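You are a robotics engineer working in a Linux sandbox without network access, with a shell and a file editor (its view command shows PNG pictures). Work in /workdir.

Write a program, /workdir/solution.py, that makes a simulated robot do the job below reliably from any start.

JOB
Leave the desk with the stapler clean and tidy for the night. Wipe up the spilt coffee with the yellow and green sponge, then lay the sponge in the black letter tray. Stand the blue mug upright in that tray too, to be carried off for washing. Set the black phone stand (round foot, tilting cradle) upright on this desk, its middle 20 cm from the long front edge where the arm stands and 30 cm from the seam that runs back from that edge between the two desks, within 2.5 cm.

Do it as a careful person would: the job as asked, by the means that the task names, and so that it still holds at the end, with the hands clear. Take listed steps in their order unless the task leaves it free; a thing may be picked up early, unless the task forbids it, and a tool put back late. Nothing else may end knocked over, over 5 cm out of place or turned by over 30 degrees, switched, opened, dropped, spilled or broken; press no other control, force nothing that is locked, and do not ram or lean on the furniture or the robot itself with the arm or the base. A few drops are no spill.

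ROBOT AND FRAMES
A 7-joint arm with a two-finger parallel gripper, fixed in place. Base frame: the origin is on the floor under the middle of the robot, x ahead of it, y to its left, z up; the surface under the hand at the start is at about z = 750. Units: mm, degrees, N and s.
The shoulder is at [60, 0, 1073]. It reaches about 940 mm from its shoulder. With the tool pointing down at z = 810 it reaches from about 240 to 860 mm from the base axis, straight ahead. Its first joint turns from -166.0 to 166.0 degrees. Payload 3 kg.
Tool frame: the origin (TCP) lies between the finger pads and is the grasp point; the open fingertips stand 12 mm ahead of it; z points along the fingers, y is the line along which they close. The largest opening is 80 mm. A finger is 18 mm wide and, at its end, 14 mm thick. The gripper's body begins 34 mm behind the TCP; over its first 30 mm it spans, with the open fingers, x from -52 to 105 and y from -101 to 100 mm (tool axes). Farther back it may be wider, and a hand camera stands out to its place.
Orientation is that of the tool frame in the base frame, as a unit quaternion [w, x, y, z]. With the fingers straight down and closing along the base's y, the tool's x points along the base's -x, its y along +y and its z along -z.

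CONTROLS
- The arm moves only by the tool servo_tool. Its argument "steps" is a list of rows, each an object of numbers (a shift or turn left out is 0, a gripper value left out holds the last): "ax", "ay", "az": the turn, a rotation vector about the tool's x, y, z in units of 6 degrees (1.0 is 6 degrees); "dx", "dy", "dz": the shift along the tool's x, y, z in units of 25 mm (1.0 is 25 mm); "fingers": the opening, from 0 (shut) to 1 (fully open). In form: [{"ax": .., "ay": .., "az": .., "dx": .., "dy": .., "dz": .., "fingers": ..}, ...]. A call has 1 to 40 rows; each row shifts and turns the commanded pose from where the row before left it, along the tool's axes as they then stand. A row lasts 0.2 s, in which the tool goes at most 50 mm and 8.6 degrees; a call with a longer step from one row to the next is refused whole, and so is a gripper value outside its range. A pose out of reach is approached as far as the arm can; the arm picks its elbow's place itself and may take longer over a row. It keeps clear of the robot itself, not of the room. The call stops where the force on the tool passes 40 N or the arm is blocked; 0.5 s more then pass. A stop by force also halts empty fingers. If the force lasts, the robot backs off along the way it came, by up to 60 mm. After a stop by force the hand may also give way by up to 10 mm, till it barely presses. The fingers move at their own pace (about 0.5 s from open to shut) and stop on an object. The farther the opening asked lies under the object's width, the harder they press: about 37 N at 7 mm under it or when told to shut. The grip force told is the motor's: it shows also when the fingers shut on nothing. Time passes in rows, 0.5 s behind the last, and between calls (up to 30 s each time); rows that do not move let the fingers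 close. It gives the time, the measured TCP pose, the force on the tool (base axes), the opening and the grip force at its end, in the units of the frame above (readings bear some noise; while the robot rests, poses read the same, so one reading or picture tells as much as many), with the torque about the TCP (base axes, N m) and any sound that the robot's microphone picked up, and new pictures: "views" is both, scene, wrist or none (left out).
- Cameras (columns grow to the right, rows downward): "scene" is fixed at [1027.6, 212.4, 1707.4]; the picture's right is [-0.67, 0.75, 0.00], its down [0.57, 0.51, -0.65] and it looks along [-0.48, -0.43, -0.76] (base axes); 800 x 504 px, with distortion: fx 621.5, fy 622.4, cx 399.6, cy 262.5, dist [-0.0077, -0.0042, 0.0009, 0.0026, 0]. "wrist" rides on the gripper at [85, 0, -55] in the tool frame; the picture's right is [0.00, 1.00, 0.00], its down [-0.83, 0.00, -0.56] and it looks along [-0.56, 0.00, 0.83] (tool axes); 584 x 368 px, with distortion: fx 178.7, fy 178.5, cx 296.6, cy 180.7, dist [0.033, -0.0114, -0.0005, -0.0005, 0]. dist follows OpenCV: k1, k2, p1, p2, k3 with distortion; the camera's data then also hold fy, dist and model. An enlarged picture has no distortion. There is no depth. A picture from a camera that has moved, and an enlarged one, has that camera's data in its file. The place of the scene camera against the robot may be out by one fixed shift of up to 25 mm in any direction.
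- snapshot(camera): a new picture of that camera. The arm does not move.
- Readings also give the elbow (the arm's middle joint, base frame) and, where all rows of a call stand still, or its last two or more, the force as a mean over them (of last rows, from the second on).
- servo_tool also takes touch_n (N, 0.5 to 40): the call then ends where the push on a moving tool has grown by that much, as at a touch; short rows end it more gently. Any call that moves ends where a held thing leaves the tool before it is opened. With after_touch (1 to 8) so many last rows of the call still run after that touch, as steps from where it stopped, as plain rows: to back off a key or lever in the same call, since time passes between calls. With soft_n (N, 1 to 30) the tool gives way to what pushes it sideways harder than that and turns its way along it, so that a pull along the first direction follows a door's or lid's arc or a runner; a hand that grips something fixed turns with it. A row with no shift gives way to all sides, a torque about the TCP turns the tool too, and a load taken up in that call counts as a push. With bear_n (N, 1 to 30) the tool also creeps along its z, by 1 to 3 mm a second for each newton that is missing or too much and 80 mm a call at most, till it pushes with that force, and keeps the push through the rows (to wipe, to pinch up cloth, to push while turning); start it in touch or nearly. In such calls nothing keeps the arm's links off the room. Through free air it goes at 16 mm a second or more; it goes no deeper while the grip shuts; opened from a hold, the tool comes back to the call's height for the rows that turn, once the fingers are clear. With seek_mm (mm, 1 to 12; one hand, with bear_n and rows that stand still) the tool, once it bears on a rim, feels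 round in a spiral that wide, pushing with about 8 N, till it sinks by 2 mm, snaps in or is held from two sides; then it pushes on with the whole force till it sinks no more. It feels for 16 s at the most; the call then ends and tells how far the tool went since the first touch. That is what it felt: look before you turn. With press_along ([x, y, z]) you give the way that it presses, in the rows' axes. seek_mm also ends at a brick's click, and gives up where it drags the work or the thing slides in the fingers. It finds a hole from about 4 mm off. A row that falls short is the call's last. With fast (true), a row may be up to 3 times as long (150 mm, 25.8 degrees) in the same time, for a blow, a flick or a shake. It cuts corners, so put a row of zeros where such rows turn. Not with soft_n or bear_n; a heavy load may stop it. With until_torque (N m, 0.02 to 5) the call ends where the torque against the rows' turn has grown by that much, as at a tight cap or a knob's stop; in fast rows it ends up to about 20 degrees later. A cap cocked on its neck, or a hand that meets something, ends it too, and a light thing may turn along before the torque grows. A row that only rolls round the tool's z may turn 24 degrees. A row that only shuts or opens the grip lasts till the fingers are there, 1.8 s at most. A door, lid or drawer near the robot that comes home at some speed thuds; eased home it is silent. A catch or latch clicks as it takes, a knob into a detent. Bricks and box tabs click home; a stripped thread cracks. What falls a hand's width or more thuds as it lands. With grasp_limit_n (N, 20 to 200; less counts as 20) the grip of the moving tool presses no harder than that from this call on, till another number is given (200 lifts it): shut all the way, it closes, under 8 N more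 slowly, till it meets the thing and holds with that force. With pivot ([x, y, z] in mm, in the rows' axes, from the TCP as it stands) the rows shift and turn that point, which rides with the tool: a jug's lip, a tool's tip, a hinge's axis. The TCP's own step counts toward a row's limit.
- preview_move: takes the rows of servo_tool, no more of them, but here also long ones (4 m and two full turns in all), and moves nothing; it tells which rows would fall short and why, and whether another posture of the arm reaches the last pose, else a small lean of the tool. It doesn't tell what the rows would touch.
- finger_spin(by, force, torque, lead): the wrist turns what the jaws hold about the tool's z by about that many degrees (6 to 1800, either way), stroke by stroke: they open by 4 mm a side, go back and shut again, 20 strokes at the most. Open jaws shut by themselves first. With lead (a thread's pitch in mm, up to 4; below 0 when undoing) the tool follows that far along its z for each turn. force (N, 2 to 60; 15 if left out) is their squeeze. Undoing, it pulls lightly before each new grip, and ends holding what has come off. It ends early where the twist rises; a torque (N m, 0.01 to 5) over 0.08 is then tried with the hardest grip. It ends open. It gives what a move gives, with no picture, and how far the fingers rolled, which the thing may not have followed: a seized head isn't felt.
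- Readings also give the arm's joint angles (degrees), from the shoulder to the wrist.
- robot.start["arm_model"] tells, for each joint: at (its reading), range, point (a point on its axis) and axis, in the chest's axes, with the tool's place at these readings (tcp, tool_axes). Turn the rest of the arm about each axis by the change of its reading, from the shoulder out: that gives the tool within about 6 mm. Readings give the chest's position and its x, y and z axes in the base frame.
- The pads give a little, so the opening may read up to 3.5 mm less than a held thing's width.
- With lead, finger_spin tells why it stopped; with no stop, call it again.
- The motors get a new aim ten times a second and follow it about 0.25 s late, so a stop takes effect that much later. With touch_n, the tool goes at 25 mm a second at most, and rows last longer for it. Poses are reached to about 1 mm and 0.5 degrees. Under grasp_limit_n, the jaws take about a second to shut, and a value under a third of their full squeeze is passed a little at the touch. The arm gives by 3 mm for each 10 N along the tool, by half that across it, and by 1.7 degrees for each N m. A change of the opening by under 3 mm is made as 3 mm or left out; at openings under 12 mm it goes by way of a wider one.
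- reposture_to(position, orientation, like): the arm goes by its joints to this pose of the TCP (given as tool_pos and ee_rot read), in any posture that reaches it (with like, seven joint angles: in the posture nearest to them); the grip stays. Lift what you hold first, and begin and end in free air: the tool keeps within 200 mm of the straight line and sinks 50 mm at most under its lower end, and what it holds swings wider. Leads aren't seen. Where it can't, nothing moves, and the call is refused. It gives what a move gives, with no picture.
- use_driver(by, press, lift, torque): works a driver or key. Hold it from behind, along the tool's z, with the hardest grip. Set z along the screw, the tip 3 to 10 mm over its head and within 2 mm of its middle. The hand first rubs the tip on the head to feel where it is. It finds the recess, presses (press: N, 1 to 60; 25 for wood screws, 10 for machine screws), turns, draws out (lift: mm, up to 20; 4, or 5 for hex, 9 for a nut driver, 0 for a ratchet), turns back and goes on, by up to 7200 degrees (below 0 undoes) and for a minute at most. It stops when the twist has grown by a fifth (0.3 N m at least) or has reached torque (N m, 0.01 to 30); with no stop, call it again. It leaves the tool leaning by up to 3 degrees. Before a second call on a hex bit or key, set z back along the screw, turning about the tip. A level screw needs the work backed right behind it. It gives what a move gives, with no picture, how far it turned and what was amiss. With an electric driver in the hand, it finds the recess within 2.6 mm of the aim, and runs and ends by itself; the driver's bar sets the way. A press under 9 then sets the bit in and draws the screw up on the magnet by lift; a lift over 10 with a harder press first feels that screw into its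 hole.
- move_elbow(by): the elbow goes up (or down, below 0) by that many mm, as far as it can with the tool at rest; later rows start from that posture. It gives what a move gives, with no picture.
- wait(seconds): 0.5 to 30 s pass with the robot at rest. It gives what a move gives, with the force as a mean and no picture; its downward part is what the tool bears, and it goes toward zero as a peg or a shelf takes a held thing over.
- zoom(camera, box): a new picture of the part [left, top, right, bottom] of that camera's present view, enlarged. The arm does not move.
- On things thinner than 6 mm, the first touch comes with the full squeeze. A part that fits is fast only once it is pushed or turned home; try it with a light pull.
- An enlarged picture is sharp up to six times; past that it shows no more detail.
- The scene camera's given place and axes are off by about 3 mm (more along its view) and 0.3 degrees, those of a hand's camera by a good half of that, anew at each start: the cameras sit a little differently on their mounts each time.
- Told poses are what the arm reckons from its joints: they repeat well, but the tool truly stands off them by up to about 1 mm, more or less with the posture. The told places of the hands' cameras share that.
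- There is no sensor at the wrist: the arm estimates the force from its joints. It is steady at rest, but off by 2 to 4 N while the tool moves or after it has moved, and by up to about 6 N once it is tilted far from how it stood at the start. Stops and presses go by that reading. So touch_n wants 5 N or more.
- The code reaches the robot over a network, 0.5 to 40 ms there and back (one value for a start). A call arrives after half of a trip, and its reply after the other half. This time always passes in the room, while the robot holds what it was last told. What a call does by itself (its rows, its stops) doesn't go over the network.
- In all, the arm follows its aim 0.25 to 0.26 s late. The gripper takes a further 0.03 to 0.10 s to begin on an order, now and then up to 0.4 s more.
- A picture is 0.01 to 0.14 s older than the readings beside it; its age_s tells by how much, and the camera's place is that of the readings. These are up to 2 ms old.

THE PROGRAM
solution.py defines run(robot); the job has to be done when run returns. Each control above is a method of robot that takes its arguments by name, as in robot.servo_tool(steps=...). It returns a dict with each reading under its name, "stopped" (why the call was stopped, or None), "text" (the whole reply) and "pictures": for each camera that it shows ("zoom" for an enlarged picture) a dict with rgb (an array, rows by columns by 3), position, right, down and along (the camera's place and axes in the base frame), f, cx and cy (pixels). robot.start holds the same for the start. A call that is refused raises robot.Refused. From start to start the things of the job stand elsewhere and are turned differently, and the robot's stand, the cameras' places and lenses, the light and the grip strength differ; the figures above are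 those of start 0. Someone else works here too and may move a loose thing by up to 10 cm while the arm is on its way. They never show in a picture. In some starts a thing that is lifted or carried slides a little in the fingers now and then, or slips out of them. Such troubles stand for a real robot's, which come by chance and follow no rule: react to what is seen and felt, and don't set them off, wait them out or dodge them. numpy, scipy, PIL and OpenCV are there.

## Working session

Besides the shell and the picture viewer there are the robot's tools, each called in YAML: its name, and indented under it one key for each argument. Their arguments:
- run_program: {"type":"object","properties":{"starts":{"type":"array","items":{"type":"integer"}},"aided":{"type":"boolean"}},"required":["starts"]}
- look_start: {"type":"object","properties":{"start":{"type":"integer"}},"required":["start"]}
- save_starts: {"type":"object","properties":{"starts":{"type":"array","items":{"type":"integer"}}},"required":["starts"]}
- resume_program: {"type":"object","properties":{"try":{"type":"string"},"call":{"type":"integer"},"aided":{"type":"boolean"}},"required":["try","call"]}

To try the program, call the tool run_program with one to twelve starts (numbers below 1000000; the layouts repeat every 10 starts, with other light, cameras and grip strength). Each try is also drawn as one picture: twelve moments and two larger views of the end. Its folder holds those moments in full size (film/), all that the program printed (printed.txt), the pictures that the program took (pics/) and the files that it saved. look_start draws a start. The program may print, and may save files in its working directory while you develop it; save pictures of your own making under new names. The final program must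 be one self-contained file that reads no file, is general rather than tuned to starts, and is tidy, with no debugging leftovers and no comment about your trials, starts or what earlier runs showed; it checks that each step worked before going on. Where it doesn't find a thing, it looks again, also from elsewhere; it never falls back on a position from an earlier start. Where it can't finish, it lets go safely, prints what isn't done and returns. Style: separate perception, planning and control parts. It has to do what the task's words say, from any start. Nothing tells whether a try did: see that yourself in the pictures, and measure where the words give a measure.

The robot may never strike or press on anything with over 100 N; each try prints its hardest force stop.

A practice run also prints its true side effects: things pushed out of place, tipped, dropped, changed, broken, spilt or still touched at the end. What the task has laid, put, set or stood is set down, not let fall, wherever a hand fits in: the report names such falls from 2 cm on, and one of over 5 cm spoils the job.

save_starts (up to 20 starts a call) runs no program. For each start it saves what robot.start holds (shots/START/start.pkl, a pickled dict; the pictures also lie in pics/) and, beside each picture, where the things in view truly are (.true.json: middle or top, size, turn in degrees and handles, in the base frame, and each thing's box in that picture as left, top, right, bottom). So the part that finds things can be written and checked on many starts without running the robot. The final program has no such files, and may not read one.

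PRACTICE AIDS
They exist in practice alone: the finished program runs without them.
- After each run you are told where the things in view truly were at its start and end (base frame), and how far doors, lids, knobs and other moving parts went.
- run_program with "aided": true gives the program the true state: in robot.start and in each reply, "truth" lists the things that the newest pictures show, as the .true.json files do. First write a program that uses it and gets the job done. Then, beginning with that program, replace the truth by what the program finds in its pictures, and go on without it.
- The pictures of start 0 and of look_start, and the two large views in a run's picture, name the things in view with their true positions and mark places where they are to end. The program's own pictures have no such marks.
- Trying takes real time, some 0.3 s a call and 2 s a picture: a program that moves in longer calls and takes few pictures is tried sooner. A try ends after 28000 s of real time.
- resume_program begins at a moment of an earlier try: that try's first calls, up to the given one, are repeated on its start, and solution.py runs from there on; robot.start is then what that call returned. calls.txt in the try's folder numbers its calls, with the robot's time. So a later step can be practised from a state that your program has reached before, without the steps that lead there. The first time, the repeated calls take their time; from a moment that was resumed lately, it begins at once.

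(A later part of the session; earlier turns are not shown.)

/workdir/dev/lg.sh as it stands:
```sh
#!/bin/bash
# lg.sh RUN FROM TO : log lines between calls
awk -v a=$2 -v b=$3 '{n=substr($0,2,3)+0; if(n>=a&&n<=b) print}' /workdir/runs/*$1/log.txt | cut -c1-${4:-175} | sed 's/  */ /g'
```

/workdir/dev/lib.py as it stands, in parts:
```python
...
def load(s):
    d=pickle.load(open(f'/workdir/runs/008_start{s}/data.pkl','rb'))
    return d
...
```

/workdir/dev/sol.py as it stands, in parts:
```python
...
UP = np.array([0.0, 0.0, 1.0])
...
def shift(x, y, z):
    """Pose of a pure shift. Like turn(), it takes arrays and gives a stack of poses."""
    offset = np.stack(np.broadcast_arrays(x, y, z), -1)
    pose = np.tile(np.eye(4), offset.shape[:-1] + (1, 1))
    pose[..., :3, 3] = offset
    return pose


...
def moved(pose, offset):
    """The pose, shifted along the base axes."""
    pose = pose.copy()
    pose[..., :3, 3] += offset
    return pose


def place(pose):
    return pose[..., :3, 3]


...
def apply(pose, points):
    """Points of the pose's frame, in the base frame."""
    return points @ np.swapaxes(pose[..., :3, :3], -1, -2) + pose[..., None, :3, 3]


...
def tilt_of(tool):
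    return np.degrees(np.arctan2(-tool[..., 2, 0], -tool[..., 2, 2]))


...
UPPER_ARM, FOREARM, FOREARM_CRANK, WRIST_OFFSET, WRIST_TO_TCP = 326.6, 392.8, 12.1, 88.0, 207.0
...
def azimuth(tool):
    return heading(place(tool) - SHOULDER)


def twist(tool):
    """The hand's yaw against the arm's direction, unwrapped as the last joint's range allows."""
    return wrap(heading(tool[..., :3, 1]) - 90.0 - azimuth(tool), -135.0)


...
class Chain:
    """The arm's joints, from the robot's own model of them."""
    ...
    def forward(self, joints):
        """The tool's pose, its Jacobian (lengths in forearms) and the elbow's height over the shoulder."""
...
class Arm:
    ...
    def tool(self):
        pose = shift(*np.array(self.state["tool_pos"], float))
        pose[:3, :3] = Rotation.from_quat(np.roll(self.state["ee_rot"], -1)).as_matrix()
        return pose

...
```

```bash
cd /workdir/dev && ./lg.sh 023_start144 44 76 230; cat devwrap.py
```

```text
[ 44 62.3] servo 9 [361, -298] 884.9 F [0, 2, 1] w 80.0 0.0 q [29, -7, -77, 156, -7, 20, -26] 
[ 45 64.0] servo 6 [351, -288] 827.5 F [2, 0, 1] w 80.0 0.0 q [61, -24, -120, 162, -10, -5, -54] 
[ 46 64.0] fit_near sponge (351.4 -291.6 750.0 y-178 l0) m0.89 s1.00 g0.05 d3.2 0.0s
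[ 47 68.2] servo 18 {'touch_n': 7.0} [351, -289] 774.5 F [2, 2, 2] w 80.0 0.1 q [80, -32, -139, 158, -7, -13, -60] 
[ 48 68.2] fit_near sponge (353.6 -289.9 750.0 y-180 l0) m0.82 s0.85 g0.04 d2.7 0.0s
[ 49 69.8] servo 1 [351, -289] 774.9 F [1, 2, 5] w 27.3 13.4 q [80, -31, -139, 158, -7, -13, -60] 
[ 49 69.8] TRUTH sponge [353, -286, 767, 0, 0]
[ 49 69.8] plan_lift [0. 0. 2.] 0.0s
[ 50 71.1] servo 4 [351, -288] 799.1 F [0, 2, 1] w 27.0 12.8 q [73, -27, -131, 160, -8, -10, -57] 
[ 51 71.1] plan_wipe (9, '(482.0 -435.8 774.4 tw-59 t24)') 0.8s
[ 51 71.1] route n30 len198 low [25, 25, 25, 25, 25, 25, 25, 25, 25, 25] 0.5s
[ 52 73.9] servo 5 [372, -312] 799.8 F [1, 2, 3] w 27.0 12.8 q [88, -27, -139, 157, 6, -16, -48] 
[ 53 75.7] servo 6 [403, -347] 798.6 F [2, 2, 3] w 27.0 12.5 q [114, -27, -153, 148, 33, -19, -37] 
[ 54 77.4] servo 6 [434, -382] 799.1 F [1, 1, 1] w 27.0 12.9 q [130, -35, -161, 123, 94, -23, -68] 
[ 55 78.3] REPOSTURE [121, -37, -151, 123, 89, -28, -67] [124, -36, -154, 123, 91, -26, -67] 
[ 56 79.8] servo 6 [456, -407] 798.7 F [-1, 0, 1] w 27.0 13.2 q [134, -44, -164, 104, 117, -33, -77] 
[ 57 80.5] servo 2 [457, -408] 798.3 F [0, 1, 0] w 27.0 12.4 q [133, -44, -163, 103, 118, -33, -77] 
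[ 57 80.5] !! SETBACK the arm fell short of its aim
[ 57 80.5] FREE_HAND
[ 58 81.4] servo 1 [456, -408] 808.5 F [0, 1, 0] w 27.0 12.5 q [133, -42, -162, 104, 117, -33, -76] 
[ 58 81.4] SET_DOWN
[ 58 81.4] route n14 len65 low [33, 25, 25, 25, 25] 0.5s
[ 59 82.9] servo 6 [454, -408] 805.6 F [1, 0, 2] w 27.0 13.2 q [133, -42, -163, 105, 117, -33, -75] 
[ 60 84.2] servo 4 [434, -406] 800.1 F [-1, -1, 1] w 27.0 12.6 q [133, -42, -165, 107, 118, -32, -67] 
[ 60 84.2] !! SETBACK the arm fell short of its aim
[ 61 86.8] servo 17 {'touch_n': 5.0} [434, -405] 777.2 F [1, 1, 4] w 27.3 12.9 q [133, -44, -164, 108, 110, -32, -59] stopped in row 10: TOUCH; the commanded pose now lies on the row's line, as far along as the tool got 
[ 62 87.5] servo 1 [434, -405] 780.3 F [0, 0, 2] w 27.0 12.8 q [133, -44, -164, 108, 111, -32, -60] 
[ 63 89.3] servo 5 {'touch_n': 5.0} [434, -405] 775.9 F [-1, 0, 4] w 27.3 13.5 q [133, -44, -164, 108, 110, -32, -59] stopped in row 5: TOUCH; the commanded pose now lies on the row's line, as far along as the tool got 
[ 63 89.3] LET_GO
[ 64 90.5] servo 1 [434, -405] 775.0 F [-1, 0, 2] w 79.8 0.1 q [133, -44, -164, 108, 110, -32, -59] 
[ 65 92.0] servo 5 [433, -404] 819.9 F [1, -1, 1] w 79.8 0.1 q [132, -39, -164, 108, 119, -33, -69] 
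[ 65 92.0] TRUTH sponge [434, -405, 766, 0, 0]
[ 66 92.9] servo 2 [432, -404] 826.5 F [2, 0, 0] w 79.8 0.1 q [132, -38, -163, 108, 120, -33, -70] 
[ 67 94.0] servo 6 [431, -403] 846.4 F [1, -2, 2] w 79.8 0.2 q [132, -35, -164, 110, 124, -32, -74] 
[ 68 94.9] servo 5 [430, -402] 854.7 F [1, -1, 3] w 79.8 0.0 q [131, -34, -163, 110, 124, -33, -75] 
[ 68 94.9] !! SETBACK the arm fell short of its aim
[ 68 94.9] WIPE_UP
[ 68 94.9] PICK_UP sponge
[ 68 94.9] LOCATE tray
[ 69 95.6] servo 5 [429, -402] 854.4 F [1, 0, 2] w 79.8 0.0 q [131, -34, -163, 110, 124, -33, -74] 
[ 70 96.5] servo 11 [428, -407] 860.7 F [1, 0, 1] w 79.8 0.1 q [131, -33, -163, 109, 126, -33, -78] 
[ 70 96.5] !! SETBACK the arm fell short of its aim
[ 70 96.5] FREE_HAND
[ 71 97.5] servo 3 [426, -406] 871.5 F [-1, 0, 2] w 79.8 0.0 q [129, -32, -162, 110, 127, -33, -80] 
[ 72 98.4] servo 2 [426, -404] 880.1 F [0, 0, 1] w 79.8 0.1 q [131, -30, -164, 110, 130, -33, -82] 
[ 72 98.4] !! SETBACK the arm fell short of its aim
[ 72 98.4] WIPE_UP
[ 72 98.4] PICK_UP sponge
[ 72 98.4] LOCATE tray
[ 73 99.1] servo 5 [426, -404] 878.8 F [0, 1, 1] w 79.8 0.1 q [131, -30, -164, 110, 129, -32, -82] 
[ 74 99.8] servo 11 [425, -407] 883.1 F [-1, 2, 1] w 79.8 0.1 q [129, -30, -162, 109, 130, -33, -84] 
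[ 74 99.8] !! SETBACK the arm fell short of its aim
[ 74 99.8] FREE_HAND
[ 75 101.3] servo 1 [424, -408] 889.8 F [0, 1, 1] w 79.8 0.0 q [128, -29, -162, 110, 130, -33, -84] 
[ 75 101.3] WIPE_UP
[ 75 101.3] PICK_UP sponge
[ 75 101.3] LOCATE tray
[ 76 102.8] servo 5 [424, -407] 890.0 F [0, 1, 1] w 79.8 0.0 q [128, -29, -162, 110, 130, -33, -84] 


# ---- development wrapper ----
import pickle, time, traceback, sys, io
np.set_printoptions(precision=1, suppress=True, linewidth=200)
_LOG=open('log.txt','w'); _PICS=[]; _CNT=[0]; _ROB=[None]; _JOB=[None]; _TRUTH={}
def _log(*a):
    print('[%3d %5.1f]'%(_CNT[0],_ROB[0].clock),*a,file=_LOG); _LOG.flush()
def _ps(p):
    return '(%.1f %.1f %.1f y%.0f l%.0f)'%(*place(p),yaw_of(p),lean_of(p))
def _ts(p):
    return '(%.1f %.1f %.1f tw%.0f t%.0f)'%(*place(p),twist(p),tilt_of(p))
class _Proxy:
    def __init__(s,r): s.r=r; s.start=r.start; s.Refused=r.Refused; s.clock=0.; s.rel=None; s.last=r.start; s.note(r.start)
    def note(s,out):
        for t in out.get('truth',[]) or []:
            c=t.get('centre'); n=t['name']
            if c is None or (_JOB[0] and _JOB[0].arm.load and _JOB[0].arm.load.kind.name==n) or n not in('sponge','mug','phone stand','letter tray','stapler','phone clamp','camera ball head'): continue
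            key=np.array(list(c)+[t.get('yaw') or 0,t.get('tilt') or 0],float)
            if n not in _TRUTH: _TRUTH[n]=key
            if np.abs(_TRUTH[n]-key).max()>1.5 and _ROB[0]: _log('      TRUTH',n,key.astype(int).tolist()); _TRUTH[n]=key
    def __getattr__(s,name):
        f=getattr(s.r,name)
        def call(**kw):
            out=f(**kw); _CNT[0]+=1; s.clock=out.get('clock',s.clock)
            if name=='reposture_to': _log('   REPOSTURE',np.round(kw['like']).astype(int).tolist(),np.round(out['joint angles']).astype(int).tolist(),out['stopped'] or '')
            if name=='servo_tool':
                s.last=out
                _log('   servo',len(kw['steps']),{k:v for k,v in kw.items() if k not in('steps','press_along')} or '',np.round(out['tool_pos']).astype(int).tolist()[:2],out['tool_pos'][2],'F',np.round(out['wrist_force']).astype(int).tolist(),'w',out['width'],out['finger_force'],'q',np.round(out['joint angles']).astype(int).tolist(),(out['stopped'] or '').replace('the force on the tool changed by as much as was asked','TOUCH')[:110],out.get('sound') or '')
                if 'sound' in out['text'].lower() or 'hear' in out['text'].lower(): _log('   TEXT',out['text'][:400].replace('\n',' | '))
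            if name=='preview_move' and out.get('would fall short'): _log('   preview',str(out.get('would fall short'))[:200])
            for k,p in (out.get('pictures') or {}).items():
                a=_JOB[0].arm
                _PICS.append(dict(p,call=_CNT[0],cam=k,T=a.tool,offset=a.camera_offset,width=a.opening,load=a.load and (a.load.kind.name,a.load.hold),truth=out.get('truth'),rgb=cv2.imencode('.jpg',np.ascontiguousarray(p['rgb']),[1,97])[1]))
            s.note(out)
            ld=_JOB[0].arm.load
            if ld and name=='servo_tool':
                for t in out.get('truth') or []:
                    if t['name']==ld.kind.name and ld.kind is not SPONGE:
                        T=shift(*np.array(out['tool_pos'],float)); T[:3,:3]=Rotation.from_quat(np.roll(out['ee_rot'],-1)).as_matrix()
                        rel=apply(inverse(T),np.array([t['centre']],float))[0]
                        if s.rel is None or np.abs(rel-s.rel).max()>3: _log('      REL' if s.rel is None else '      SLID',rel,t.get('tilt')); s.rel=rel
            if not ld: s.rel=None
            return out
        return call
def _wrap_fn(name,fmt):
    f=globals()[name]
    def g(*a,**k):
        t=time.process_time(); r=f(*a,**k); _log(' ',name,fmt(a,r),'%.1fs'%(time.process_time()-t)); return r
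    globals()[name]=g
_sg=lambda a,r:'%s %s m%.2f s%.2f g%.2f'%(a[0].name,_ps(r.pose),r.match,r.seen,r.gain)
_wrap_fn('fit_resting',_sg)
_wrap_fn('fit_leaning',_sg)
_wrap_fn('fit_fallen',_sg)
_wrap_fn('fit_near',lambda a,r:_sg(a,r)+' d%.1f'%distance(r.pose,a[2]))
def _held(a,r):
    d=inverse(a[2])@r.pose@inverse(a[3]); return _sg(a,r)+' dx%.1f dz%.1f rot%.1f'%(d[0,3],d[2,3],np.degrees(np.arctan2(d[0,2],d[0,0])))
_wrap_fn('fit_held',_held)
_wrap_fn('find_desk',lambda a,r:r and (r.corner,'yaw %.2f depth %.1f'%(r.yaw,r.depth)))
_wrap_fn('find_spill',lambda a,r:None if r is None else (r.mean(0),len(r)*4))
_wrap_fn('coffee_left',lambda a,r:'%.3f %.2f'%r)
_wrap_fn('raised_points',lambda a,r:len(r))
def _pt(a,r):
    if not r: return a[1].name+' NONE'
    g=r[0]; T=levelled(a[0].things[a[1]]@g.tool)
    return a[1].name+' op%.0f width%.0f %s clear %.0f desk %.0f reach %.0f final %s'%(g.opening,g.width,_ts(T),a[0].gauge(body_points(g.opening),a[1])(T),desk_margin(T,g.opening),reach_margin(T),r[2])
_wrap_fn('plan_transfer',_pt)
def _route(a,r):
    if r is None: return None
    low=lowest(r,body_points(a[3],a[4]))-750
    return 'n%d len%.0f low %s'%(len(r),np.linalg.norm(np.diff(place(r),axis=0),axis=1).sum(),np.round(low[::3]).astype(int).tolist())
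_pr=plan_route
def plan_route(*a):
    t=time.process_time(); r=_pr(*a)
    if a[4] or r is None: _log('  route',_route(a,r),'%.1fs'%(time.process_time()-t))
    return r
_wrap_fn('plan_lift',lambda a,r:place(r[0])-place(a[3]))
_wrap_fn('camera_offset',lambda a,r:r)
_wrap_fn('measure_depth',lambda a,r:'%.1f'%r)
_wrap_fn('plan_wipe',lambda a,r:None if r is None else (len(r),_ts(r[0])))
def _wrap_m(C,name):
    f=getattr(C,name)
    def g(self,*a,**k):
        _log(name.upper(),*[x.name for x in a if isinstance(x,Kind)])
        try: return f(self,*a,**k)
        except Setback as e:
            if not hasattr(e,'seen'): e.seen=1; _log('!! SETBACK',e)
            raise
    g.__name__=name; setattr(C,name,g)
for _C in (Job,Scout):
    for _n in [n for n in vars(_C) if n in ('survey','locate','pick_up','set_down','free_hand','wipe_up','overview','desk_is_clean','is_in_tray','stand_is_in_place','let_go','right')]: _wrap_m(_C,_n)
_init=Job.__init__
def _init2(self,r): _init(self,r); _JOB[0]=self
Job.__init__=_init2
_run=run
def run(robot):
    p=_Proxy(robot); _ROB[0]=p; t=time.time()
    try: _run(p)
    except Exception: _log(traceback.format_exc()); print(traceback.format_exc()[-600:])
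    finally:
        j=_JOB[0]; R=j.room
        pickle.dump(dict(pics=_PICS,start=robot.start,spill=R and R.spill,desk=R and vars(R.desk),things=R and {k.name:v for k,v in R.things.items()},lookalikes=R and R.lookalikes,clutter=R and R.clutter),open('dev.pkl','wb'))
        _log('END real %.0f s'%(time.time()-t))
```

```bash
cd /workdir/dev && ./lg.sh 023_start140 158 172 230; echo; ./lg.sh 023_start141 126 142 230
```

```text
[158 288.4] servo 6 [517, -40] 980.7 F [3, 3, 1] w 38.6 0.1 q [-92, -29, 83, 133, 31, 66, -17] 
[160 290.2] servo 6 [417, -18] 1011.1 F [1, 1, 2] w 38.6 0.0 q [-53, -54, 53, 161, 50, 58, -27] 
[162 292.1] servo 6 [392, -135] 1010.1 F [2, 0, 2] w 38.6 0.3 q [-66, -46, 45, 161, 44, 53, -42] 
[163 292.1] fit_resting phone stand (499.7 -98.3 750.0 y-128 l0) m0.85 s1.00 g0.05 2.1s
[163 292.1] measure_depth 612.8 0.0s
[163 292.1] raised_points 0 0.6s
[163 292.1] DESK_IS_CLEAN
[164 299.0] servo 14 [635, -352] 875.4 F [1, 1, 0] w 38.6 0.1 q [-164, -62, 115, 90, 57, 71, -29] 
[165 299.0] coffee_left 0.013 1.00 0.0s
[165 299.0] IS_IN_TRAY sponge
[165 299.0] LOCATE tray
[166 300.7] servo 17 [589, -416] 936.0 F [2, 0, 2] w 38.6 0.0 q [-164, -80, 89, 90, 80, 93, -36] 
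[167 301.4] servo 34 [588, -416] 938.1 F [2, 0, 1] w 38.6 0.0 q [-164, -80, 89, 90, 79, 93, -36] 
[167 301.4] !! SETBACK the arm fell short of its aim
[167 301.4] FREE_HAND
[167 301.4] PICK_UP sponge
[167 301.4] LOCATE tray
[168 302.5] servo 13 [587, -417] 939.0 F [2, 1, 2] w 38.6 0.1 q [-164, -80, 89, 90, 79, 92, -36] 
[169 303.3] servo 34 [587, -418] 941.2 F [1, 0, 1] w 38.6 0.0 q [-164, -80, 89, 90, 79, 92, -36] 
[169 303.3] !! SETBACK the arm fell short of its aim
[169 303.3] FREE_HAND
[169 303.3] PICK_UP sponge
[169 303.3] LOCATE tray
[170 304.2] servo 13 [586, -418] 942.2 F [2, 0, 2] w 38.6 0.0 q [-164, -80, 89, 90, 79, 92, -36] 
[171 305.1] servo 34 [581, -422] 947.9 F [2, 1, 3] w 38.6 0.1 q [-164, -80, 88, 91, 79, 92, -36] 
[171 305.1] !! SETBACK the arm fell short of its aim
[171 305.1] FREE_HAND
[171 305.1] PICK_UP sponge
[171 305.1] LOCATE tray
[172 306.1] servo 13 [581, -424] 949.7 F [2, 2, 3] w 38.6 0.0 q [-164, -78, 89, 91, 78, 91, -36] 

[126 240.3] servo 6 [177, 619] 831.9 F [0, 2, 1] w 8.6 36.5 q [128, 44, -43, 125, 12, -1, 46] 
[127 242.9] servo 5 [154, 547] 832.3 F [0, 1, 0] w 8.6 36.9 q [130, 33, -48, 133, -46, 9, 108] 
[128 244.1] servo 3 [142, 508] 831.7 F [1, 0, 1] w 8.6 37.0 q [133, 28, -49, 138, -51, 16, 119] 
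[129 244.8] servo 1 [142, 506] 831.1 F [1, 0, 1] w 8.6 36.8 q [133, 28, -48, 138, -51, 16, 119] 
[130 244.8] fit_held phone stand (155.1 502.4 772.6 y20 l0) m0.91 s0.87 g0.06 dx-3.1 dz4.1 rot0.0 0.0s
[130 244.8] route n6 len7 low [22, 25] 0.3s
[131 246.3] servo 2 [142, 506] 831.8 F [0, 1, 1] w 8.6 37.0 q [133, 28, -49, 138, -51, 16, 119] 
[132 247.0] servo 1 [142, 506] 831.8 F [0, 1, 1] w 8.6 37.1 q [133, 28, -49, 138, -51, 16, 119] 
[132 247.0] !! SETBACK the arm fell short of its aim
[132 247.0] FREE_HAND
[133 247.7] servo 1 [142, 506] 841.4 F [1, 2, 0] w 8.6 36.8 q [134, 26, -49, 138, -51, 18, 118] 
[133 247.7] SET_DOWN
[133 247.7] route n7 len18 low [33, 25, 25] 0.4s
[134 249.4] servo 3 [157, 502] 834.0 F [1, 1, 1] w 8.6 36.9 q [133, 27, -50, 139, -53, 15, 119] 
[135 249.4] fit_held phone stand (171.7 499.4 775.1 y20 l1) m0.91 s0.88 g0.01 dx-0.4 dz1.0 rot-1.1 0.0s
[136 252.7] servo 13 {'touch_n': 5.0} [157, 503] 830.1 F [1, 1, 0] w 8.6 37.0 q [132, 28, -50, 138, -53, 14, 119] 
[136 252.7] !! SETBACK the phone stand found nothing to stand on
[137 258.6] servo 27 {'touch_n': 5.0} [157, 503] 828.9 F [1, 0, 0] w 8.6 37.1 q [132, 28, -50, 138, -53, 14, 119] 
[137 258.6] LET_GO
[138 259.5] servo 1 [157, 503] 828.9 F [1, 0, 1] w 38.6 0.0 q [132, 28, -50, 138, -53, 14, 119] 
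[138 259.5] SLID [40.2 2.8 56. ] 0
[139 260.6] servo 3 [156, 502] 857.2 F [0, 2, 1] w 38.6 0.0 q [138, 24, -55, 140, -49, 17, 114] 
[139 260.6] TRUTH phone stand [155, 505, 760, 24, 0]
[140 261.8] servo 3 [157, 503] 889.9 F [1, 2, 0] w 38.6 0.1 q [141, 18, -58, 141, -50, 22, 112] 
[140 261.8] PICK_UP phone stand
[140 261.8] LOCATE phone stand
[141 263.5] servo 6 [176, 499] 916.2 F [0, 0, 2] w 38.6 0.0 q [125, 7, -48, 144, -34, 17, 73] 
[142 266.1] servo 10 [216, 492] 965.2 F [0, 0, 0] w 38.6 0.1 q [110, 5, -38, 130, 5, 49, 1] 
```

```bash
cd /workdir/dev && cat lib.py | head -40; cat src/10_geometry.py
```

```text
import glob,pickle,time,sys,os
src=''.join(open(f).read() for f in sorted(glob.glob('/workdir/dev/src/*.py')))
open('/workdir/dev/sol.py','w').write(src)
from sol import *
import viz
np.set_printoptions(precision=2, suppress=True, linewidth=160)
K={k.name:k for k in KINDS}
def tool_of(p):
    T=np.eye(4); T[:3,3]=p['tool'][0]; T[:3,:3]=p['tool'][1]; return T
def mkview(p):
    if 'tool' not in p: return View(p)
    return View(p,[apply(tool_of(p),x) for x in [PALM]+fingers(p.get('width',80))])
def load(s):
    d=pickle.load(open(f'/workdir/runs/008_start{s}/data.pkl','rb'))
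    return d
def cen(t): return np.array(t.get('centre',t.get('top')),float)
def truepose(name,T):
    if name=='sponge':
        c=np.array(T[name]['corners']); e=[c[1]-c[0]+c[2]-c[3],c[2]-c[1]+c[3]-c[0]]; e=max(e,key=lambda v:np.linalg.norm(v[:2]))
        return standing(*cen(T[name])[:2],750,heading(e))
    if name=='mug':
        y=T[name]['yaw']; return standing(*(cen(T[name])-19*direction(y))[:2],750,y)
    t=T['letter tray' if name=='tray' else name]; return standing(*cen(t)[:2],750,t['yaw'])
def truedesk(T):
    t=T['front right desk']; yaw=t['yaw']+90; inw=direction(yaw); al=direction(yaw-90)
    return Desk(cen(t)-290*inw-600*al,inw,al,612)
def overlay(v,kind,pose,im=None,col=(0,0,255)):
    if im is None: im=np.clip(v.colour[:,:,::-1]*(170/v.white),0,255).astype(np.uint8).copy(); im[v.valid==0]//=2
    m=v.silhouette([apply(pose,p) for p in kind.parts],[apply(pose,h) for h in kind.holes])
    c,_=cv2.findContours(m,cv2.RETR_LIST,cv2.CHAIN_APPROX_NONE); cv2.drawContours(im,c,-1,col,1); return im
def devload(run):
    d=pickle.load(open(glob.glob(f'/workdir/runs/{run}*/dev.pkl')[-1] if not os.path.isdir(run) else run+'/dev.pkl','rb'))
    for p in d['pics']: p['rgb']=cv2.imdecode(p['rgb'],1)
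    d['by']={p['call']:p for p in d['pics']}
    return d
def devview(p,load=False):
    if p['cam']=='scene': return View(p)
    parts=[PALM]+fingers(p['width'])
    if load and p['load']: parts+=[apply(p['load'][1],x) for x in K[p['load'][0]].parts]
    return View(p,[apply(p['T'],x) for x in parts],p.get('offset',np.zeros(3)))
"""Tidy the desk: wipe up the coffee, put the sponge and the mug in the letter tray, and
set the phone stand at its place.

The file has five parts: geometry and shapes, perception (pictures to poses), planning
(poses to grasps, places and paths), control (paths to robot calls) and the job itself.
Lengths are in mm and angles in degrees. A pose is a 4 x 4 matrix in the base frame.
"""
import contextlib
import copy
import functools
import itertools
from collections import namedtuple

import cv2
import numpy as np
from scipy.sparse import csr_matrix
from scipy.sparse.csgraph import dijkstra
from scipy.spatial import ConvexHull, cKDTree
from scipy.spatial.transform import Rotation

DESK_Z = 750.0
DESK_LENGTH = 1200.0
GOAL_FROM_EDGE = 200.0
GOAL_FROM_SEAM = 300.0
GOAL_TOLERANCE = 25.0


class Setback(Exception):
    """A step went wrong in a way that another try may mend."""


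# ======================================================================================
# Geometry and shapes
# ======================================================================================

UP = np.array([0.0, 0.0, 1.0])


def wrap(angle, low=-180.0):
    return (angle - low) % 360.0 + low


def heading(vector):
    """Direction of a vector seen from above."""
    return np.degrees(np.arctan2(vector[..., 1], vector[..., 0]))


def direction(angle):
    """Level unit vector with this heading."""
    a = np.radians(angle)
    return np.stack([np.cos(a), np.sin(a), np.zeros_like(a)], -1)


def shift(x, y, z):
    """Pose of a pure shift. Like turn(), it takes arrays and gives a stack of poses."""
    offset = np.stack(np.broadcast_arrays(x, y, z), -1)
    pose = np.tile(np.eye(4), offset.shape[:-1] + (1, 1))
    pose[..., :3, 3] = offset
    return pose


def turn(axis, angle):
    """Pose of a pure turn about the axis 'x', 'y' or 'z'."""
    a = np.radians(angle)
    i, j = {"x": (1, 2), "y": (2, 0), "z": (0, 1)}[axis]
    pose = np.tile(np.eye(4), np.shape(a) + (1, 1))
    pose[..., i, i] = pose[..., j, j] = np.cos(a)
    pose[..., j, i] = np.sin(a)
    pose[..., i, j] = -np.sin(a)
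    return pose


def standing(x, y, z, yaw):
    """Pose of an upright thing."""
    return shift(x, y, z) @ turn("z", yaw)


def moved(pose, offset):
    """The pose, shifted along the base axes."""
    pose = pose.copy()
    pose[..., :3, 3] += offset
    return pose


def place(pose):
    return pose[..., :3, 3]


def yaw_of(pose):
    return heading(pose[..., :3, 0])


def lean_of(pose):
    """Angle between a thing's own up and the true up."""
    return np.degrees(np.arccos(np.clip(pose[..., 2, 2], -1.0, 1.0)))


def apply(pose, points):
    """Points of the pose's frame, in the base frame."""
    return points @ np.swapaxes(pose[..., :3, :3], -1, -2) + pose[..., None, :3, 3]


def inverse(pose):
    return np.linalg.inv(pose)


def distance(a, b):
    """Level distance between two poses."""
    return np.linalg.norm(place(a)[..., :2] - place(b)[..., :2], axis=-1)


def angle_between(a, b):
    return np.degrees(Rotation.from_matrix(a[:3, :3].T @ b[:3, :3]).magnitude())


def tool_pose(point, yaw, tilt):
    """Hand at a point with its camera looking toward the heading yaw. The fingers point
    down, swung toward that heading by tilt, and close along a level line."""
    point = np.asarray(point, float)
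    return (standing(point[..., 0], point[..., 1], point[..., 2], yaw)
            @ turn("y", 180.0 - np.asarray(tilt, float)))


def tilt_of(tool):
    return np.degrees(np.arctan2(-tool[..., 2, 0], -tool[..., 2, 2]))


def levelled(tool):
    """The nearest tool pose whose fingers close along a level line."""
    return tool_pose(place(tool), heading(tool[..., :3, 1]) - 90.0, tilt_of(tool))


def lowest(pose, points):
    return apply(pose, points)[..., 2].min(-1)


def combinations(*ranges):
    """Every combination of the ranges' values, as one flat array for each range."""
    return [grid.ravel().astype(float) for grid in np.meshgrid(*ranges, indexing="ij")]


def block(xs, ys, zs):
    """Corners of a box."""
    return np.array(list(itertools.product(xs, ys, zs)), float)


def ring(radius, z, count=28):
    return radius * direction(np.arange(count) * 360.0 / count) + z * UP


def rounded_outline(half_x, half_y, radius, z):
    angles = (np.arange(24) + 0.5) * 15.0
    rays = direction(angles)
    return np.sign(rays) * [half_x - radius, half_y - radius, 0.0] + radius * rays + z * UP


def surface_points(parts, spacing):
    """Points spread over the surfaces of convex parts."""
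    points = []
    for corners in parts:
        for a, b, c in corners[ConvexHull(corners).simplices]:
            count = int(np.linalg.norm([b - a, c - a, c - b], axis=1).max() / spacing) + 1
            i, j = np.array(np.triu_indices(count + 1))[..., None] / count
            points.append(a + (b - a) * i + (c - a) * (j - i))
    points = np.vstack(list(parts) + points)
    return points[np.unique(np.round(points / spacing), axis=0, return_index=True)[1]]


# A shape is a list of convex parts, each given by its corners. Things have their origin
# in the middle of their underside.

SPONGE_LENGTH, SPONGE_WIDTH, SPONGE_HEIGHT = 92.0, 63.0, 32.5
SPONGE_SHAPE = [np.vstack([rounded_outline(SPONGE_LENGTH / 2, SPONGE_WIDTH / 2, 8.0, z)
                           for z in (0.0, SPONGE_HEIGHT)])]

MUG_RADIUS, MUG_HEIGHT = 38.0, 95.0
MUG_HANDLE_LINE = [(38, 74), (50, 80), (64, 74), (72, 60), (70, 45), (63, 33), (52, 22), (38, 16)]
MUG_SHAPE = [np.vstack([ring(MUG_RADIUS - 2.0, 0.0), ring(MUG_RADIUS, 4.0), ring(MUG_RADIUS, MUG_HEIGHT - 1.0)])]
MUG_SHAPE += [np.vstack([block((x - 2.5, x + 2.5), (-5.5, 5.5), (z - 2.5, z + 2.5)) for x, z in ends])
              for ends in zip(MUG_HANDLE_LINE, MUG_HANDLE_LINE[1:])]
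MUG_MOUTH = ring(MUG_RADIUS - 0.5, MUG_HEIGHT)

STAND_RADIUS, STAND_HEIGHT, STAND_PLATE_Y = 29.0, 62.5, 8.0
STAND_SHAPE = [np.vstack([ring(STAND_RADIUS, 0.0), ring(STAND_RADIUS, 4.0), ring(15.0, 11.0)]),   # foot
               np.vstack([ring(7.0, 5.0, 8), ring(7.0, 22.0, 8)]),                               # neck
               block((-23.5, 23.5), (4.0, 11.8), (21.0, STAND_HEIGHT)),                          # back plate
               block((-23.5, 23.5), (-12.5, 11.8), (21.0, 26.0)),                                # shelf
               block((-23.5, 23.5), (-12.5, -8.9), (21.0, 33.5)),                                # lip
               block((22.0, 26.2), (7.5, 15.3), (25.5, 55.5)),                                   # side jaws
               block((-26.2, -22.0), (7.5, 15.3), (25.5, 55.5))]

TRAY_HALF_X, TRAY_HALF_Y, TRAY_HEIGHT, TRAY_WALL, TRAY_FLOOR = 123.0, 169.0, 64.0, 4.0, 4.0
TRAY_WALLS = [block(xs, ys, (0.0, TRAY_HEIGHT)) for side in (-1, 1) for xs, ys in (
    ((0.0, side * TRAY_HALF_X), (TRAY_HALF_Y - TRAY_WALL, TRAY_HALF_Y)),                         # back
    ((side * (TRAY_HALF_X - TRAY_WALL), side * TRAY_HALF_X), (-TRAY_HALF_Y, TRAY_HALF_Y)),       # side
    ((side * 99.0, side * TRAY_HALF_X), (-TRAY_HALF_Y, TRAY_WALL - TRAY_HALF_Y)))]               # by the opening
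TRAY_SHAPE = [block((-TRAY_HALF_X, TRAY_HALF_X), (-TRAY_HALF_Y, TRAY_HALF_Y), (0.0, 8.0))] + TRAY_WALLS


class Kind:
    """A thing's shape and colour. It looks the same again after the turn `turns`. Each of its
    topples is a heading of its own and the angle by which it falls that way."""

    def __init__(self, name, tint, parts, points, holes=(), turns=360.0, topples=()):
        self.name, self.tint, self.parts, self.points, self.holes = name, tint, parts, points, holes
        self.turns, self.topples = turns, topples
        self.corners = np.vstack(parts)
        self.radius, self.height = np.linalg.norm(self.corners[:, :2], axis=1).max(), self.corners[:, 2].max()

    def middle(self, pose):
        return place(pose @ shift(0.0, 0.0, self.height / 2))

    def resting(self, pose, level):
        """The pose, raised or lowered till the thing touches the level."""
        return moved(pose, (level - lowest(pose, self.corners))[..., None] * UP)

    def centred(self, pose):
        """The pose, with the thing's middle over the origin and its lowest point at height zero."""
        return self.resting(moved(pose, -self.middle(pose)), 0.0)

    def tipped(self, side, angle):
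        return self.centred(turn("y", angle) @ turn("z", -side))


SPONGE = Kind("sponge", "green or yellow", SPONGE_SHAPE, surface_points(SPONGE_SHAPE, 6.0), turns=180.0,
              topples=[(90.0, 90.0)])
MUG = Kind("mug", "blue", MUG_SHAPE, surface_points(MUG_SHAPE, 6.0), holes=[MUG_MOUTH],
           topples=[(64.0, 90.0), (-64.0, 90.0)])
STAND = Kind("phone stand", "black", STAND_SHAPE, surface_points(STAND_SHAPE, 4.0),
             topples=[(90.0, 105.0), (-90.0, 117.0), (0.0, 93.0), (180.0, 93.0)])
TRAY = Kind("tray", "black", TRAY_SHAPE, surface_points(TRAY_WALLS, 5.0))
KINDS = (TRAY, SPONGE, MUG, STAND)

PARTITION_HEIGHT = 228.0
PARTITION_BEFORE_SEAM = 6.0
CHAIRS_FROM_EDGE, CHAIRS_TOP = 90.0, 900.0

SHOULDER = np.array([60.0, 0.0, 1073.0])
UPPER_ARM, FOREARM, FOREARM_CRANK, WRIST_OFFSET, WRIST_TO_TCP = 326.6, 392.8, 12.1, 88.0, 207.0
CAMERA_AT = np.array([85.0, 0.0, -55.0])
CAMERA_SLANT = 34.2
CAMERA = shift(*CAMERA_AT) @ turn("y", -CAMERA_SLANT) @ turn("z", 90.0)
PAD_MIDDLE = np.array([1.8, 4.0, 1.0])   # of a finger pad's outline, from the pad's face
FULL_OPENING = 80.0

# The hand, in the tool frame.
PALM = np.vstack([block((-19.0, 19.0), (-101.0, 101.0), (-34.0,)), block((-30.0, 30.0), (-103.0, 103.0), (-100.0,))])
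HAND = [PALM,
        block((-52.0, -31.0), (-17.0, 17.0), (-81.0, -43.0)),                                         # plug
        apply(CAMERA, block((-12.5, 12.5), (-12.5, 12.5), (-24.0, 0.0))),
        apply(shift(90.0, 0.0, -66.0) @ turn("y", -24.0), block((-70.0, 0.0), (-5.0, 5.0), (-5.0, 5.0)))]  # stalk
WRIST = [block((-32.0, 32.0), (-105.0, 105.0), (-130.0, -100.0)),
         np.vstack([ring(52.0, z, 12) for z in (-260.0, -105.0)])]
HAND_CORNERS = np.vstack(HAND + WRIST)
HAND_POINTS = np.vstack([surface_points(HAND, 9.0), surface_points(WRIST, 25.0)])


def fingers(opening):
    half, parts = opening / 2, []
    for side in (-1, 1):
        parts.append(block((-9.5, 9.5), (side * half, side * (half + 14.5)), (-9.0, 12.0)))
        parts.append(np.vstack([block((-9.5, 9.5), (side * (half + 2.0), side * (half + 16.0)), (-9.0,)),
                                block((-11.0, 11.0), (side * (half + 8.0), side * (half + 28.0)), (-34.0,))]))
    return parts
```

```bash
cd /workdir/dev && cat > q1.py <<'E'
import re,glob,sys,numpy as np
np.set_printoptions(linewidth=200,suppress=True,precision=0)
lim=np.array([[-164,164],[-99,99],[-164,164],[6,174],[-164,164],[-33,179],[-209,119]])
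for r in sorted(glob.glob('/workdir/runs/02[0-9]*')):
    try: L=open(r+'/log.txt').read().splitlines()
    except: continue
    Q=[];rows=[]
    for l in L:
        m=re.search(r'servo (\d+).* q \[([^\]]*)\]',l)
        if m: Q.append(eval(m.group(2))); rows.append(int(m.group(1)))
    Q=np.array(Q)
    if len(Q)<5: continue
    d=np.abs(np.diff(Q,axis=0))
    sl=np.minimum(Q-lim[:,0],lim[:,1]-Q).min(0)
    print(r[-12:],'max|q3|',np.abs(Q[:,2]).max(),'max|q5|',np.abs(Q[:,4]).max(),'dq3',d[:,2].max(),'dq5',d[:,4].max(),'slack',sl)
E
python3 q1.py
```

```text
020_start111 max|q3| 75 max|q5| 53 dq3 34 dq5 62 slack [ 70  25  89  20 111  37  32]
020_start114 max|q3| 132 max|q5| 101 dq3 50 dq5 67 slack [ 5 20 32  7 63 10 52]
020_start115 max|q3| 132 max|q5| 50 dq3 76 dq5 37 slack [ 87  25  32  18 114  32  26]
020_start116 max|q3| 70 max|q5| 38 dq3 29 dq5 62 slack [ 84  16  94  20 126  43  63]
020_start117 max|q3| 67 max|q5| 42 dq3 30 dq5 59 slack [ 75  27  97  14 122  37  30]
021_start120 max|q3| 52 max|q5| 46 dq3 44 dq5 73 slack [ 95  38 112  10 118  40 100]
021_start121 max|q3| 58 max|q5| 134 dq3 37 dq5 112 slack [ 91  23 106  19  30  33  31]
021_start122 max|q3| 73 max|q5| 48 dq3 44 dq5 44 slack [ 68  42  91  10 116  37 100]
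021_start123 max|q3| 144 max|q5| 45 dq3 33 dq5 34 slack [ 82  34  20  13 119  41  33]
021_start124 max|q3| 132 max|q5| 59 dq3 36 dq5 50 slack [  1  25  32   9 105  40  66]
021_start125 max|q3| 59 max|q5| 36 dq3 26 dq5 37 slack [ 81  28 105  15 128  43  34]
021_start126 max|q3| 45 max|q5| 46 dq3 34 dq5 49 slack [ 47  22 119  19 118  34   5]
021_start127 max|q3| 39 max|q5| 34 dq3 20 dq5 28 slack [ 70  33 125  14 130  53  43]
022_start130 max|q3| 45 max|q5| 54 dq3 52 dq5 50 slack [ 76  26 119  41 110  27  55]
022_start131 max|q3| 54 max|q5| 60 dq3 67 dq5 45 slack [ 75  27 110  27 104  41  56]
022_start132 max|q3| 54 max|q5| 62 dq3 39 dq5 52 slack [ 66  35 110  22 102  41  25]
022_start133 max|q3| 26 max|q5| 14 dq3 24 dq5 13 slack [ 90  26 138  40 150  47  49]
022_start134 max|q3| 54 max|q5| 47 dq3 58 dq5 36 slack [ 66  20 110  21 117  61  60]
022_start135 max|q3| 49 max|q5| 62 dq3 53 dq5 39 slack [ 75  24 115  23 102  29  27]
022_start138 max|q3| 27 max|q5| 25 dq3 15 dq5 23 slack [108  44 137  16 139  41  88]
022_start139 max|q3| 33 max|q5| 53 dq3 45 dq5 36 slack [ 63  26 131  31 111  54  63]
023_start140 max|q3| 115 max|q5| 80 dq3 70 dq5 35 slack [ 0 16 49 13 84 38 52]
023_start141 max|q3| 79 max|q5| 53 dq3 29 dq5 69 slack [  6  26  85  20 111  32   0]
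023_start142 max|q3| 135 max|q5| 53 dq3 60 dq5 33 slack [ 14  37  29  11 111  34  71]
023_start143 max|q3| 142 max|q5| 41 dq3 88 dq5 39 slack [ 70  28  22  13 123  38  38]
023_start144 max|q3| 165 max|q5| 150 dq3 43 dq5 61 slack [30 50 -1 12 14  0 87]
023_start145 max|q3| 73 max|q5| 52 dq3 35 dq5 63 slack [ 71  25  91  17 112  36  23]
023_start146 max|q3| 78 max|q5| 40 dq3 38 dq5 71 slack [  8  23  86  17 124  41  39]
023_start147 max|q3| 64 max|q5| 45 dq3 28 dq5 56 slack [ 72  29 100  15 119  39  34]
023_start148 max|q3| 132 max|q5| 67 dq3 44 dq5 40 slack [ 0 23 32  7 97 41 65]
023_start149 max|q3| 132 max|q5| 66 dq3 47 dq5 44 slack [ 7 24 32 11 98 14 53]
```

```bash
cd /workdir/dev && cat > q2.py <<'E'
from lib import *
import re
d=pickle.load(open('/workdir/shots/0/start.pkl','rb'))
ch=Chain(d['arm_model'])
def swivel(q):
    frame=np.eye(4); P=[]
    for point,axis,angle in zip(ch.points,ch.axes,q-ch.zero):
        P.append(apply(frame,point[None])[0]); spin=np.eye(4); spin[:3,:3]=Rotation.from_rotvec(axis*angle,degrees=True).as_matrix()
        frame=frame@shift(*point)@spin@shift(*-point)
    S,E,W=P[1],P[3],P[5]
    n=(W-S)/np.linalg.norm(W-S); up=UP-n*n[2]; up/=np.linalg.norm(up); side=np.cross(n,up)
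    return np.degrees(np.arctan2((E-S)@side,(E-S)@up)),E[2]-S[2],frame@ch.tool
if __name__=='__main__':
  print(ch.points,ch.axes,ch.zero)
  r=glob.glob('/workdir/runs/*'+sys.argv[1])[0]
  out=[]
  for l in open(r+'/log.txt'):
    m=re.search(r'\[ *(\d+) .*servo (\d+).* q \[([^\]]*)\]',l)
    if m:
        q=np.array(eval(m.group(3)),float); s,h,T=swivel(q); T=moved(T,(0,0,1073))
        out.append('%s:r%s az%.0f tw%.0f t%.0f sw%.0f q1 %.0f q2 %.0f q3 %.0f q5 %.0f q6 %.0f'%(m.group(1),m.group(2),azimuth(T),twist(T),tilt_of(T),s,q[0],q[1],q[2],q[4],q[5]))
  print('\n'.join(out[int(sys.argv[2]):int(sys.argv[3]):int(sys.argv[4])]))
E
python3 q2.py 023_start140 0 125 2
```

```text
[[  60.     0.     0. ]
 [  60.     0.     0. ]
 [-159.4   -2.5  227.4]
 [-100.8  -16.1  283.8]
 [ 284.1  -51.6  214.1]
 [ 284.1  -51.6  214.1]
 [ 372.1  -57.4  107.3]] [[ 0.    0.    1.  ]
 [-0.01  1.    0.  ]
 [-0.69 -0.01  0.72]
 [ 0.11  0.99  0.12]
 [ 0.92 -0.06 -0.38]
 [ 0.06  1.   -0.  ]
 [ 0.   -0.   -1.  ]] [  0.67 -43.98  -9.93 155.97  -7.56  67.67  -3.67]
1:r1 az-35 tw35 t1 sw14 q1 -5 q2 -26 q3 -28 q5 -13 q6 63
4:r7 az-4 tw0 t-13 sw3 q1 4 q2 -20 q3 -7 q5 -2 q6 92
8:r6 az-64 tw-0 t-13 sw19 q1 -23 q2 -25 q3 -34 q5 -11 q6 93
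12:r11 az-51 tw-0 t-18 sw-12 q1 -17 q2 20 q3 -37 q5 11 q6 73
16:r7 az-26 tw-6 t-2 sw-17 q1 -14 q2 49 q3 -22 q5 17 q6 80
20:r6 az-31 tw-5 t14 sw-20 q1 -19 q2 54 q3 -24 q5 20 q6 64
24:r6 az-40 tw4 t14 sw-19 q1 -29 q2 55 q3 -23 q5 22 q6 66
28:r6 az-2 tw-5 t1 sw-13 q1 6 q2 52 q3 -16 q5 13 q6 77
32:r6 az-12 tw5 t10 sw-11 q1 5 q2 32 q3 -21 q5 15 q6 53
36:r6 az-6 tw-5 t1 sw-14 q1 3 q2 51 q3 -18 q5 15 q6 77
40:r6 az-15 tw5 t9 sw-12 q1 3 q2 31 q3 -23 q5 16 q6 54
44:r6 az-27 tw-5 t-18 sw-17 q1 -6 q2 39 q3 -28 q5 17 q6 82
47:r1 az-60 tw0 t5 sw-24 q1 -37 q2 38 q3 -38 q5 23 q6 84
51:r1 az-50 tw-1 t-18 sw-13 q1 -15 q2 21 q3 -39 q5 13 q6 74
54:r18 az-52 tw50 t-24 sw-18 q1 -17 q2 37 q3 -30 q5 2 q6 45
57:r4 az-51 tw49 t-24 sw-17 q1 -16 q2 34 q3 -31 q5 1 q6 48
60:r6 az-37 tw77 t-24 sw-14 q1 -5 q2 32 q3 -27 q5 -14 q6 37
62:r3 az-26 tw101 t-24 sw-12 q1 -1 q2 33 q3 -22 q5 -26 q6 28
65:r40 az-29 tw104 t-24 sw-13 q1 -8 q2 41 q3 -19 q5 -24 q6 29
67:r1 az-25 tw101 t-24 sw-12 q1 -3 q2 39 q3 -19 q5 -24 q6 32
69:r40 az-30 tw105 t-24 sw-13 q1 -6 q2 38 q3 -21 q5 -27 q6 24
71:r1 az-26 tw101 t-24 sw-12 q1 -2 q2 35 q3 -21 q5 -27 q6 27
73:r40 az-29 tw105 t-24 sw-12 q1 -9 q2 42 q3 -18 q5 -25 q6 29
75:r1 az-25 tw100 t-23 sw-11 q1 -4 q2 39 q3 -18 q5 -24 q6 31
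77:r8 az-24 tw100 t-24 sw-12 q1 -4 q2 40 q3 -18 q5 -25 q6 30
79:r13 az-25 tw101 t-24 sw-12 q1 -2 q2 36 q3 -20 q5 -28 q6 27
81:r5 az-27 tw86 t-22 sw-11 q1 -6 q2 37 q3 -18 q5 -18 q6 36
83:r6 az-30 tw39 t-12 sw-11 q1 -14 q2 43 q3 -16 q5 6 q6 49
85:r4 az-32 tw-0 t-5 sw-13 q1 -14 q2 39 q3 -21 q5 16 q6 55
88:r1 az-59 tw165 t-24 sw0 q1 -58 q2 67 q3 0 q5 -11 q6 35
91:r1 az-59 tw166 t-24 sw0 q1 -58 q2 74 q3 0 q5 -11 q6 33
93:r40 az-59 tw89 t-12 sw-12 q1 -52 q2 65 q3 -13 q5 0 q6 84
96:r7 az-59 tw0 t4 sw-15 q1 -49 q2 52 q3 -19 q5 16 q6 74
100:r12 az-37 tw7 t1 sw-9 q1 -30 q2 44 q3 -12 q5 8 q6 74
104:r1 az-25 tw-6 t2 sw-7 q1 -19 q2 43 q3 -10 q5 7 q6 73
107:r21 az-30 tw57 t10 sw3 q1 -34 q2 58 q3 4 q5 7 q6 51
110:r4 az-30 tw58 t11 sw3 q1 -34 q2 55 q3 4 q5 7 q6 52
113:r6 az-43 tw54 t10 sw-1 q1 -43 q2 44 q3 -1 q5 13 q6 42
115:r8 az-59 tw52 t10 sw-4 q1 -54 q2 33 q3 -7 q5 17 q6 45
118:r21 az-63 tw48 t10 sw-7 q1 -59 q2 59 q3 -8 q5 18 q6 52
120:r5 az-63 tw48 t10 sw-7 q1 -59 q2 59 q3 -8 q5 18 q6 52
122:r5 az-63 tw48 t10 sw-6 q1 -59 q2 54 q3 -8 q5 17 q6 57
125:r8 az-71 tw6 t0 sw-16 q1 -59 q2 48 q3 -21 q5 16 q6 77
129:r21 az-16 tw5 t1 sw-3 q1 -14 q2 49 q3 -4 q5 3 q6 74
133:r4 az-7 tw-4 t10 sw-1 q1 -4 q2 29 q3 -3 q5 1 q6 51
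137:r1 az-15 tw5 t10 sw-2 q1 -12 q2 29 q3 -4 q5 4 q6 52
139:r4 az-12 tw14 t26 sw3 q1 -15 q2 54 q3 4 q5 7 q6 24
143:r1 az-12 tw14 t25 sw4 q1 -16 q2 60 q3 5 q5 8 q6 21
146:r6 az-18 tw20 t27 sw7 q1 -25 q2 54 q3 9 q5 9 q6 20
148:r6 az-13 tw42 t26 sw19 q1 -50 q2 34 q3 35 q5 13 q6 7
150:r4 az-14 tw63 t26 sw24 q1 -83 q2 28 q3 60 q5 10 q6 8
153:r1 az-14 tw63 t26 sw26 q1 -77 q2 32 q3 53 q5 8 q6 5
155:r9 az-17 tw34 t6 sw-12 q1 -93 q2 -12 q3 78 q5 30 q6 33
158:r6 az-5 tw-7 t-10 sw-30 q1 -92 q2 -29 q3 83 q5 31 q6 66
162:r6 az-23 tw9 t10 sw-35 q1 -66 q2 -46 q3 45 q5 44 q6 53
166:r17 az-38 tw0 t-2 sw-83 q1 -164 q2 -80 q3 89 q5 80 q6 93
168:r13 az-39 tw1 t-1 sw-83 q1 -164 q2 -80 q3 89 q5 79 q6 92
170:r13 az-39 tw1 t-1 sw-83 q1 -164 q2 -80 q3 89 q5 79 q6 92
172:r13 az-40 tw0 t-0 sw-81 q1 -164 q2 -78 q3 89 q5 78 q6 91
174:r13 az-40 tw0 t-0 sw-81 q1 -164 q2 -78 q3 89 q5 78 q6 91
176:r13 az-40 tw1 t-0 sw-79 q1 -164 q2 -76 q3 90 q5 76 q6 90
178:r13 az-40 tw1 t-0 sw-76 q1 -164 q2 -74 q3 92 q5 74 q6 88
180:r12 az-41 tw1 t0 sw-77 q1 -164 q2 -74 q3 91 q5 74 q6 88
```

```bash
cd /workdir/dev && cat > q3.py <<'E'
from q2 import *
from scipy.spatial.transform import Slerp
def err(aim,tool): return np.r_[(place(aim)-place(tool))/FOREARM, Rotation.from_matrix(aim[:3,:3]@tool[:3,:3].T).as_rotvec()]
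def sim(q,T1,lam,n=14):
    T0=ch.forward(q)[0]; sl=Slerp([0,1],Rotation.from_matrix([T0[:3,:3],T1[:3,:3]]))
    for s in np.linspace(0,1,n+1)[1:]:
        aim=np.eye(4); aim[:3,:3]=sl(s).as_matrix(); aim[:3,3]=place(T0)*(1-s)+place(T1)*s
        for _ in range(2):
            T,J,_h=ch.forward(q); q=q+np.degrees(J.T@np.linalg.solve(J@J.T+lam**2*np.eye(6),err(aim,T)))
    return q
E=[]
for run in ('023_start140','023_start144','023_start143'):
  Q=[]
  for l in open('/workdir/runs/'+run+'/log.txt'):
    m=re.search(r'\[ *(\d+) .*servo (\d+).* q \[([^\]]*)\]',l)
    if m: Q.append((int(m.group(1)),int(m.group(2)),np.array(eval(m.group(3)),float)))
    elif 'REPOST' in l: Q.append(None)
  for a,b in zip(Q,Q[1:]):
    if a and b and np.abs(a[2]-b[2])[[2,4]].max()>20:
        p=sim(a[2],ch.forward(b[2])[0],0.02)
        print(run[-3:],b[0],b[1],a[2].astype(int),b[2].astype(int),(p-b[2]).astype(int))
E
python3 q3.py
```

```text
140 10 13 [-23 -25 -34 121 -11  93  12] [-44  44 -35  49  24  93  -8] [ 1  0 -2  0  1  0  0]
140 87 34 [-14  39 -21  94  16  55  -9] [ -58   66    0   56  -10   34 -156] [-1  0  2  0 -2  0  1]
140 160 6 [-92 -29  83 133  31  66 -17] [-53 -54  53 161  50  58 -27] [0 0 0 0 0 0 0]
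140 164 14 [-66 -46  45 161  44  53 -42] [-164  -62  115   90   57   71  -29] [-12  15  21   2 -22 -11   9]
140 166 17 [-164  -62  115   90   57   71  -29] [-164  -80   89   90   80   93  -36] [ -3  23  21   1 -24 -18   6]
140 206 7 [-90 -74  62 158  67  80 -59] [-110  -59   56  118   38  110  -42] [0 0 0 0 0 0 0]
144 10 14 [-12 -32 -46 120 -18  96  20] [-35  46 -49  52  33  89 -12] [ 0  0 -1  0  1  0  0]
144 12 15 [-35  46 -49  52  33  89 -12] [ 12  -1 -57 133  -1  66   0] [ 4  0 -4  0  0  0  0]
144 15 10 [ 12  -1 -57 132  -1  66   1] [-16  37 -49  88  28  73 -23] [0 0 0 0 0 0 0]
144 41 15 [-37  48 -49  49  36  90 -12] [ 19   0 -64 132   0  66   0] [0 0 0 0 0 0 0]
144 45 6 [ 29  -7 -77 156  -7  20 -26] [  61  -24 -120  162  -10   -5  -54] [0 0 0 0 0 0 0]
144 53 6 [  88  -27 -139  157    6  -16  -48] [ 114  -27 -153  148   33  -19  -37] [0 0 0 0 0 0 0]
144 54 6 [ 114  -27 -153  148   33  -19  -37] [ 130  -35 -161  123   94  -23  -68] [ 29   3 -31  10 -27  14  37]
143 10 13 [ 66 -23 -28 121  -9  93   9] [ 52  38 -31  58  18  89  -8] [ 0  0 -1  0  0  0  0]
143 186 11 [ -7  37  70 148   2  18 -93] [-41   7 113 149   0  26 -39] [0 0 1 0 0 0 0]
143 191 6 [-38   3 123 133  -2  59   9] [-57  40 142 161 -35  47  35] [0 0 0 0 0 0 0]
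143 195 14 [-66  46 132 160 -41  51  20] [ 25  48  44  91 -36  61  20] [ 0  0 -1  0  1  0  0]
143 207 15 [ 29  55  39  51 -33  77  17] [ -4  -7  74 133   6  60 -12] [0 0 0 0 0 0 0]
143 211 5 [  4 -11  80 133  14  60  -3] [ 44 -45  47 160  40  50 -20] [-2 -1  1  0  2  1 -1]
```

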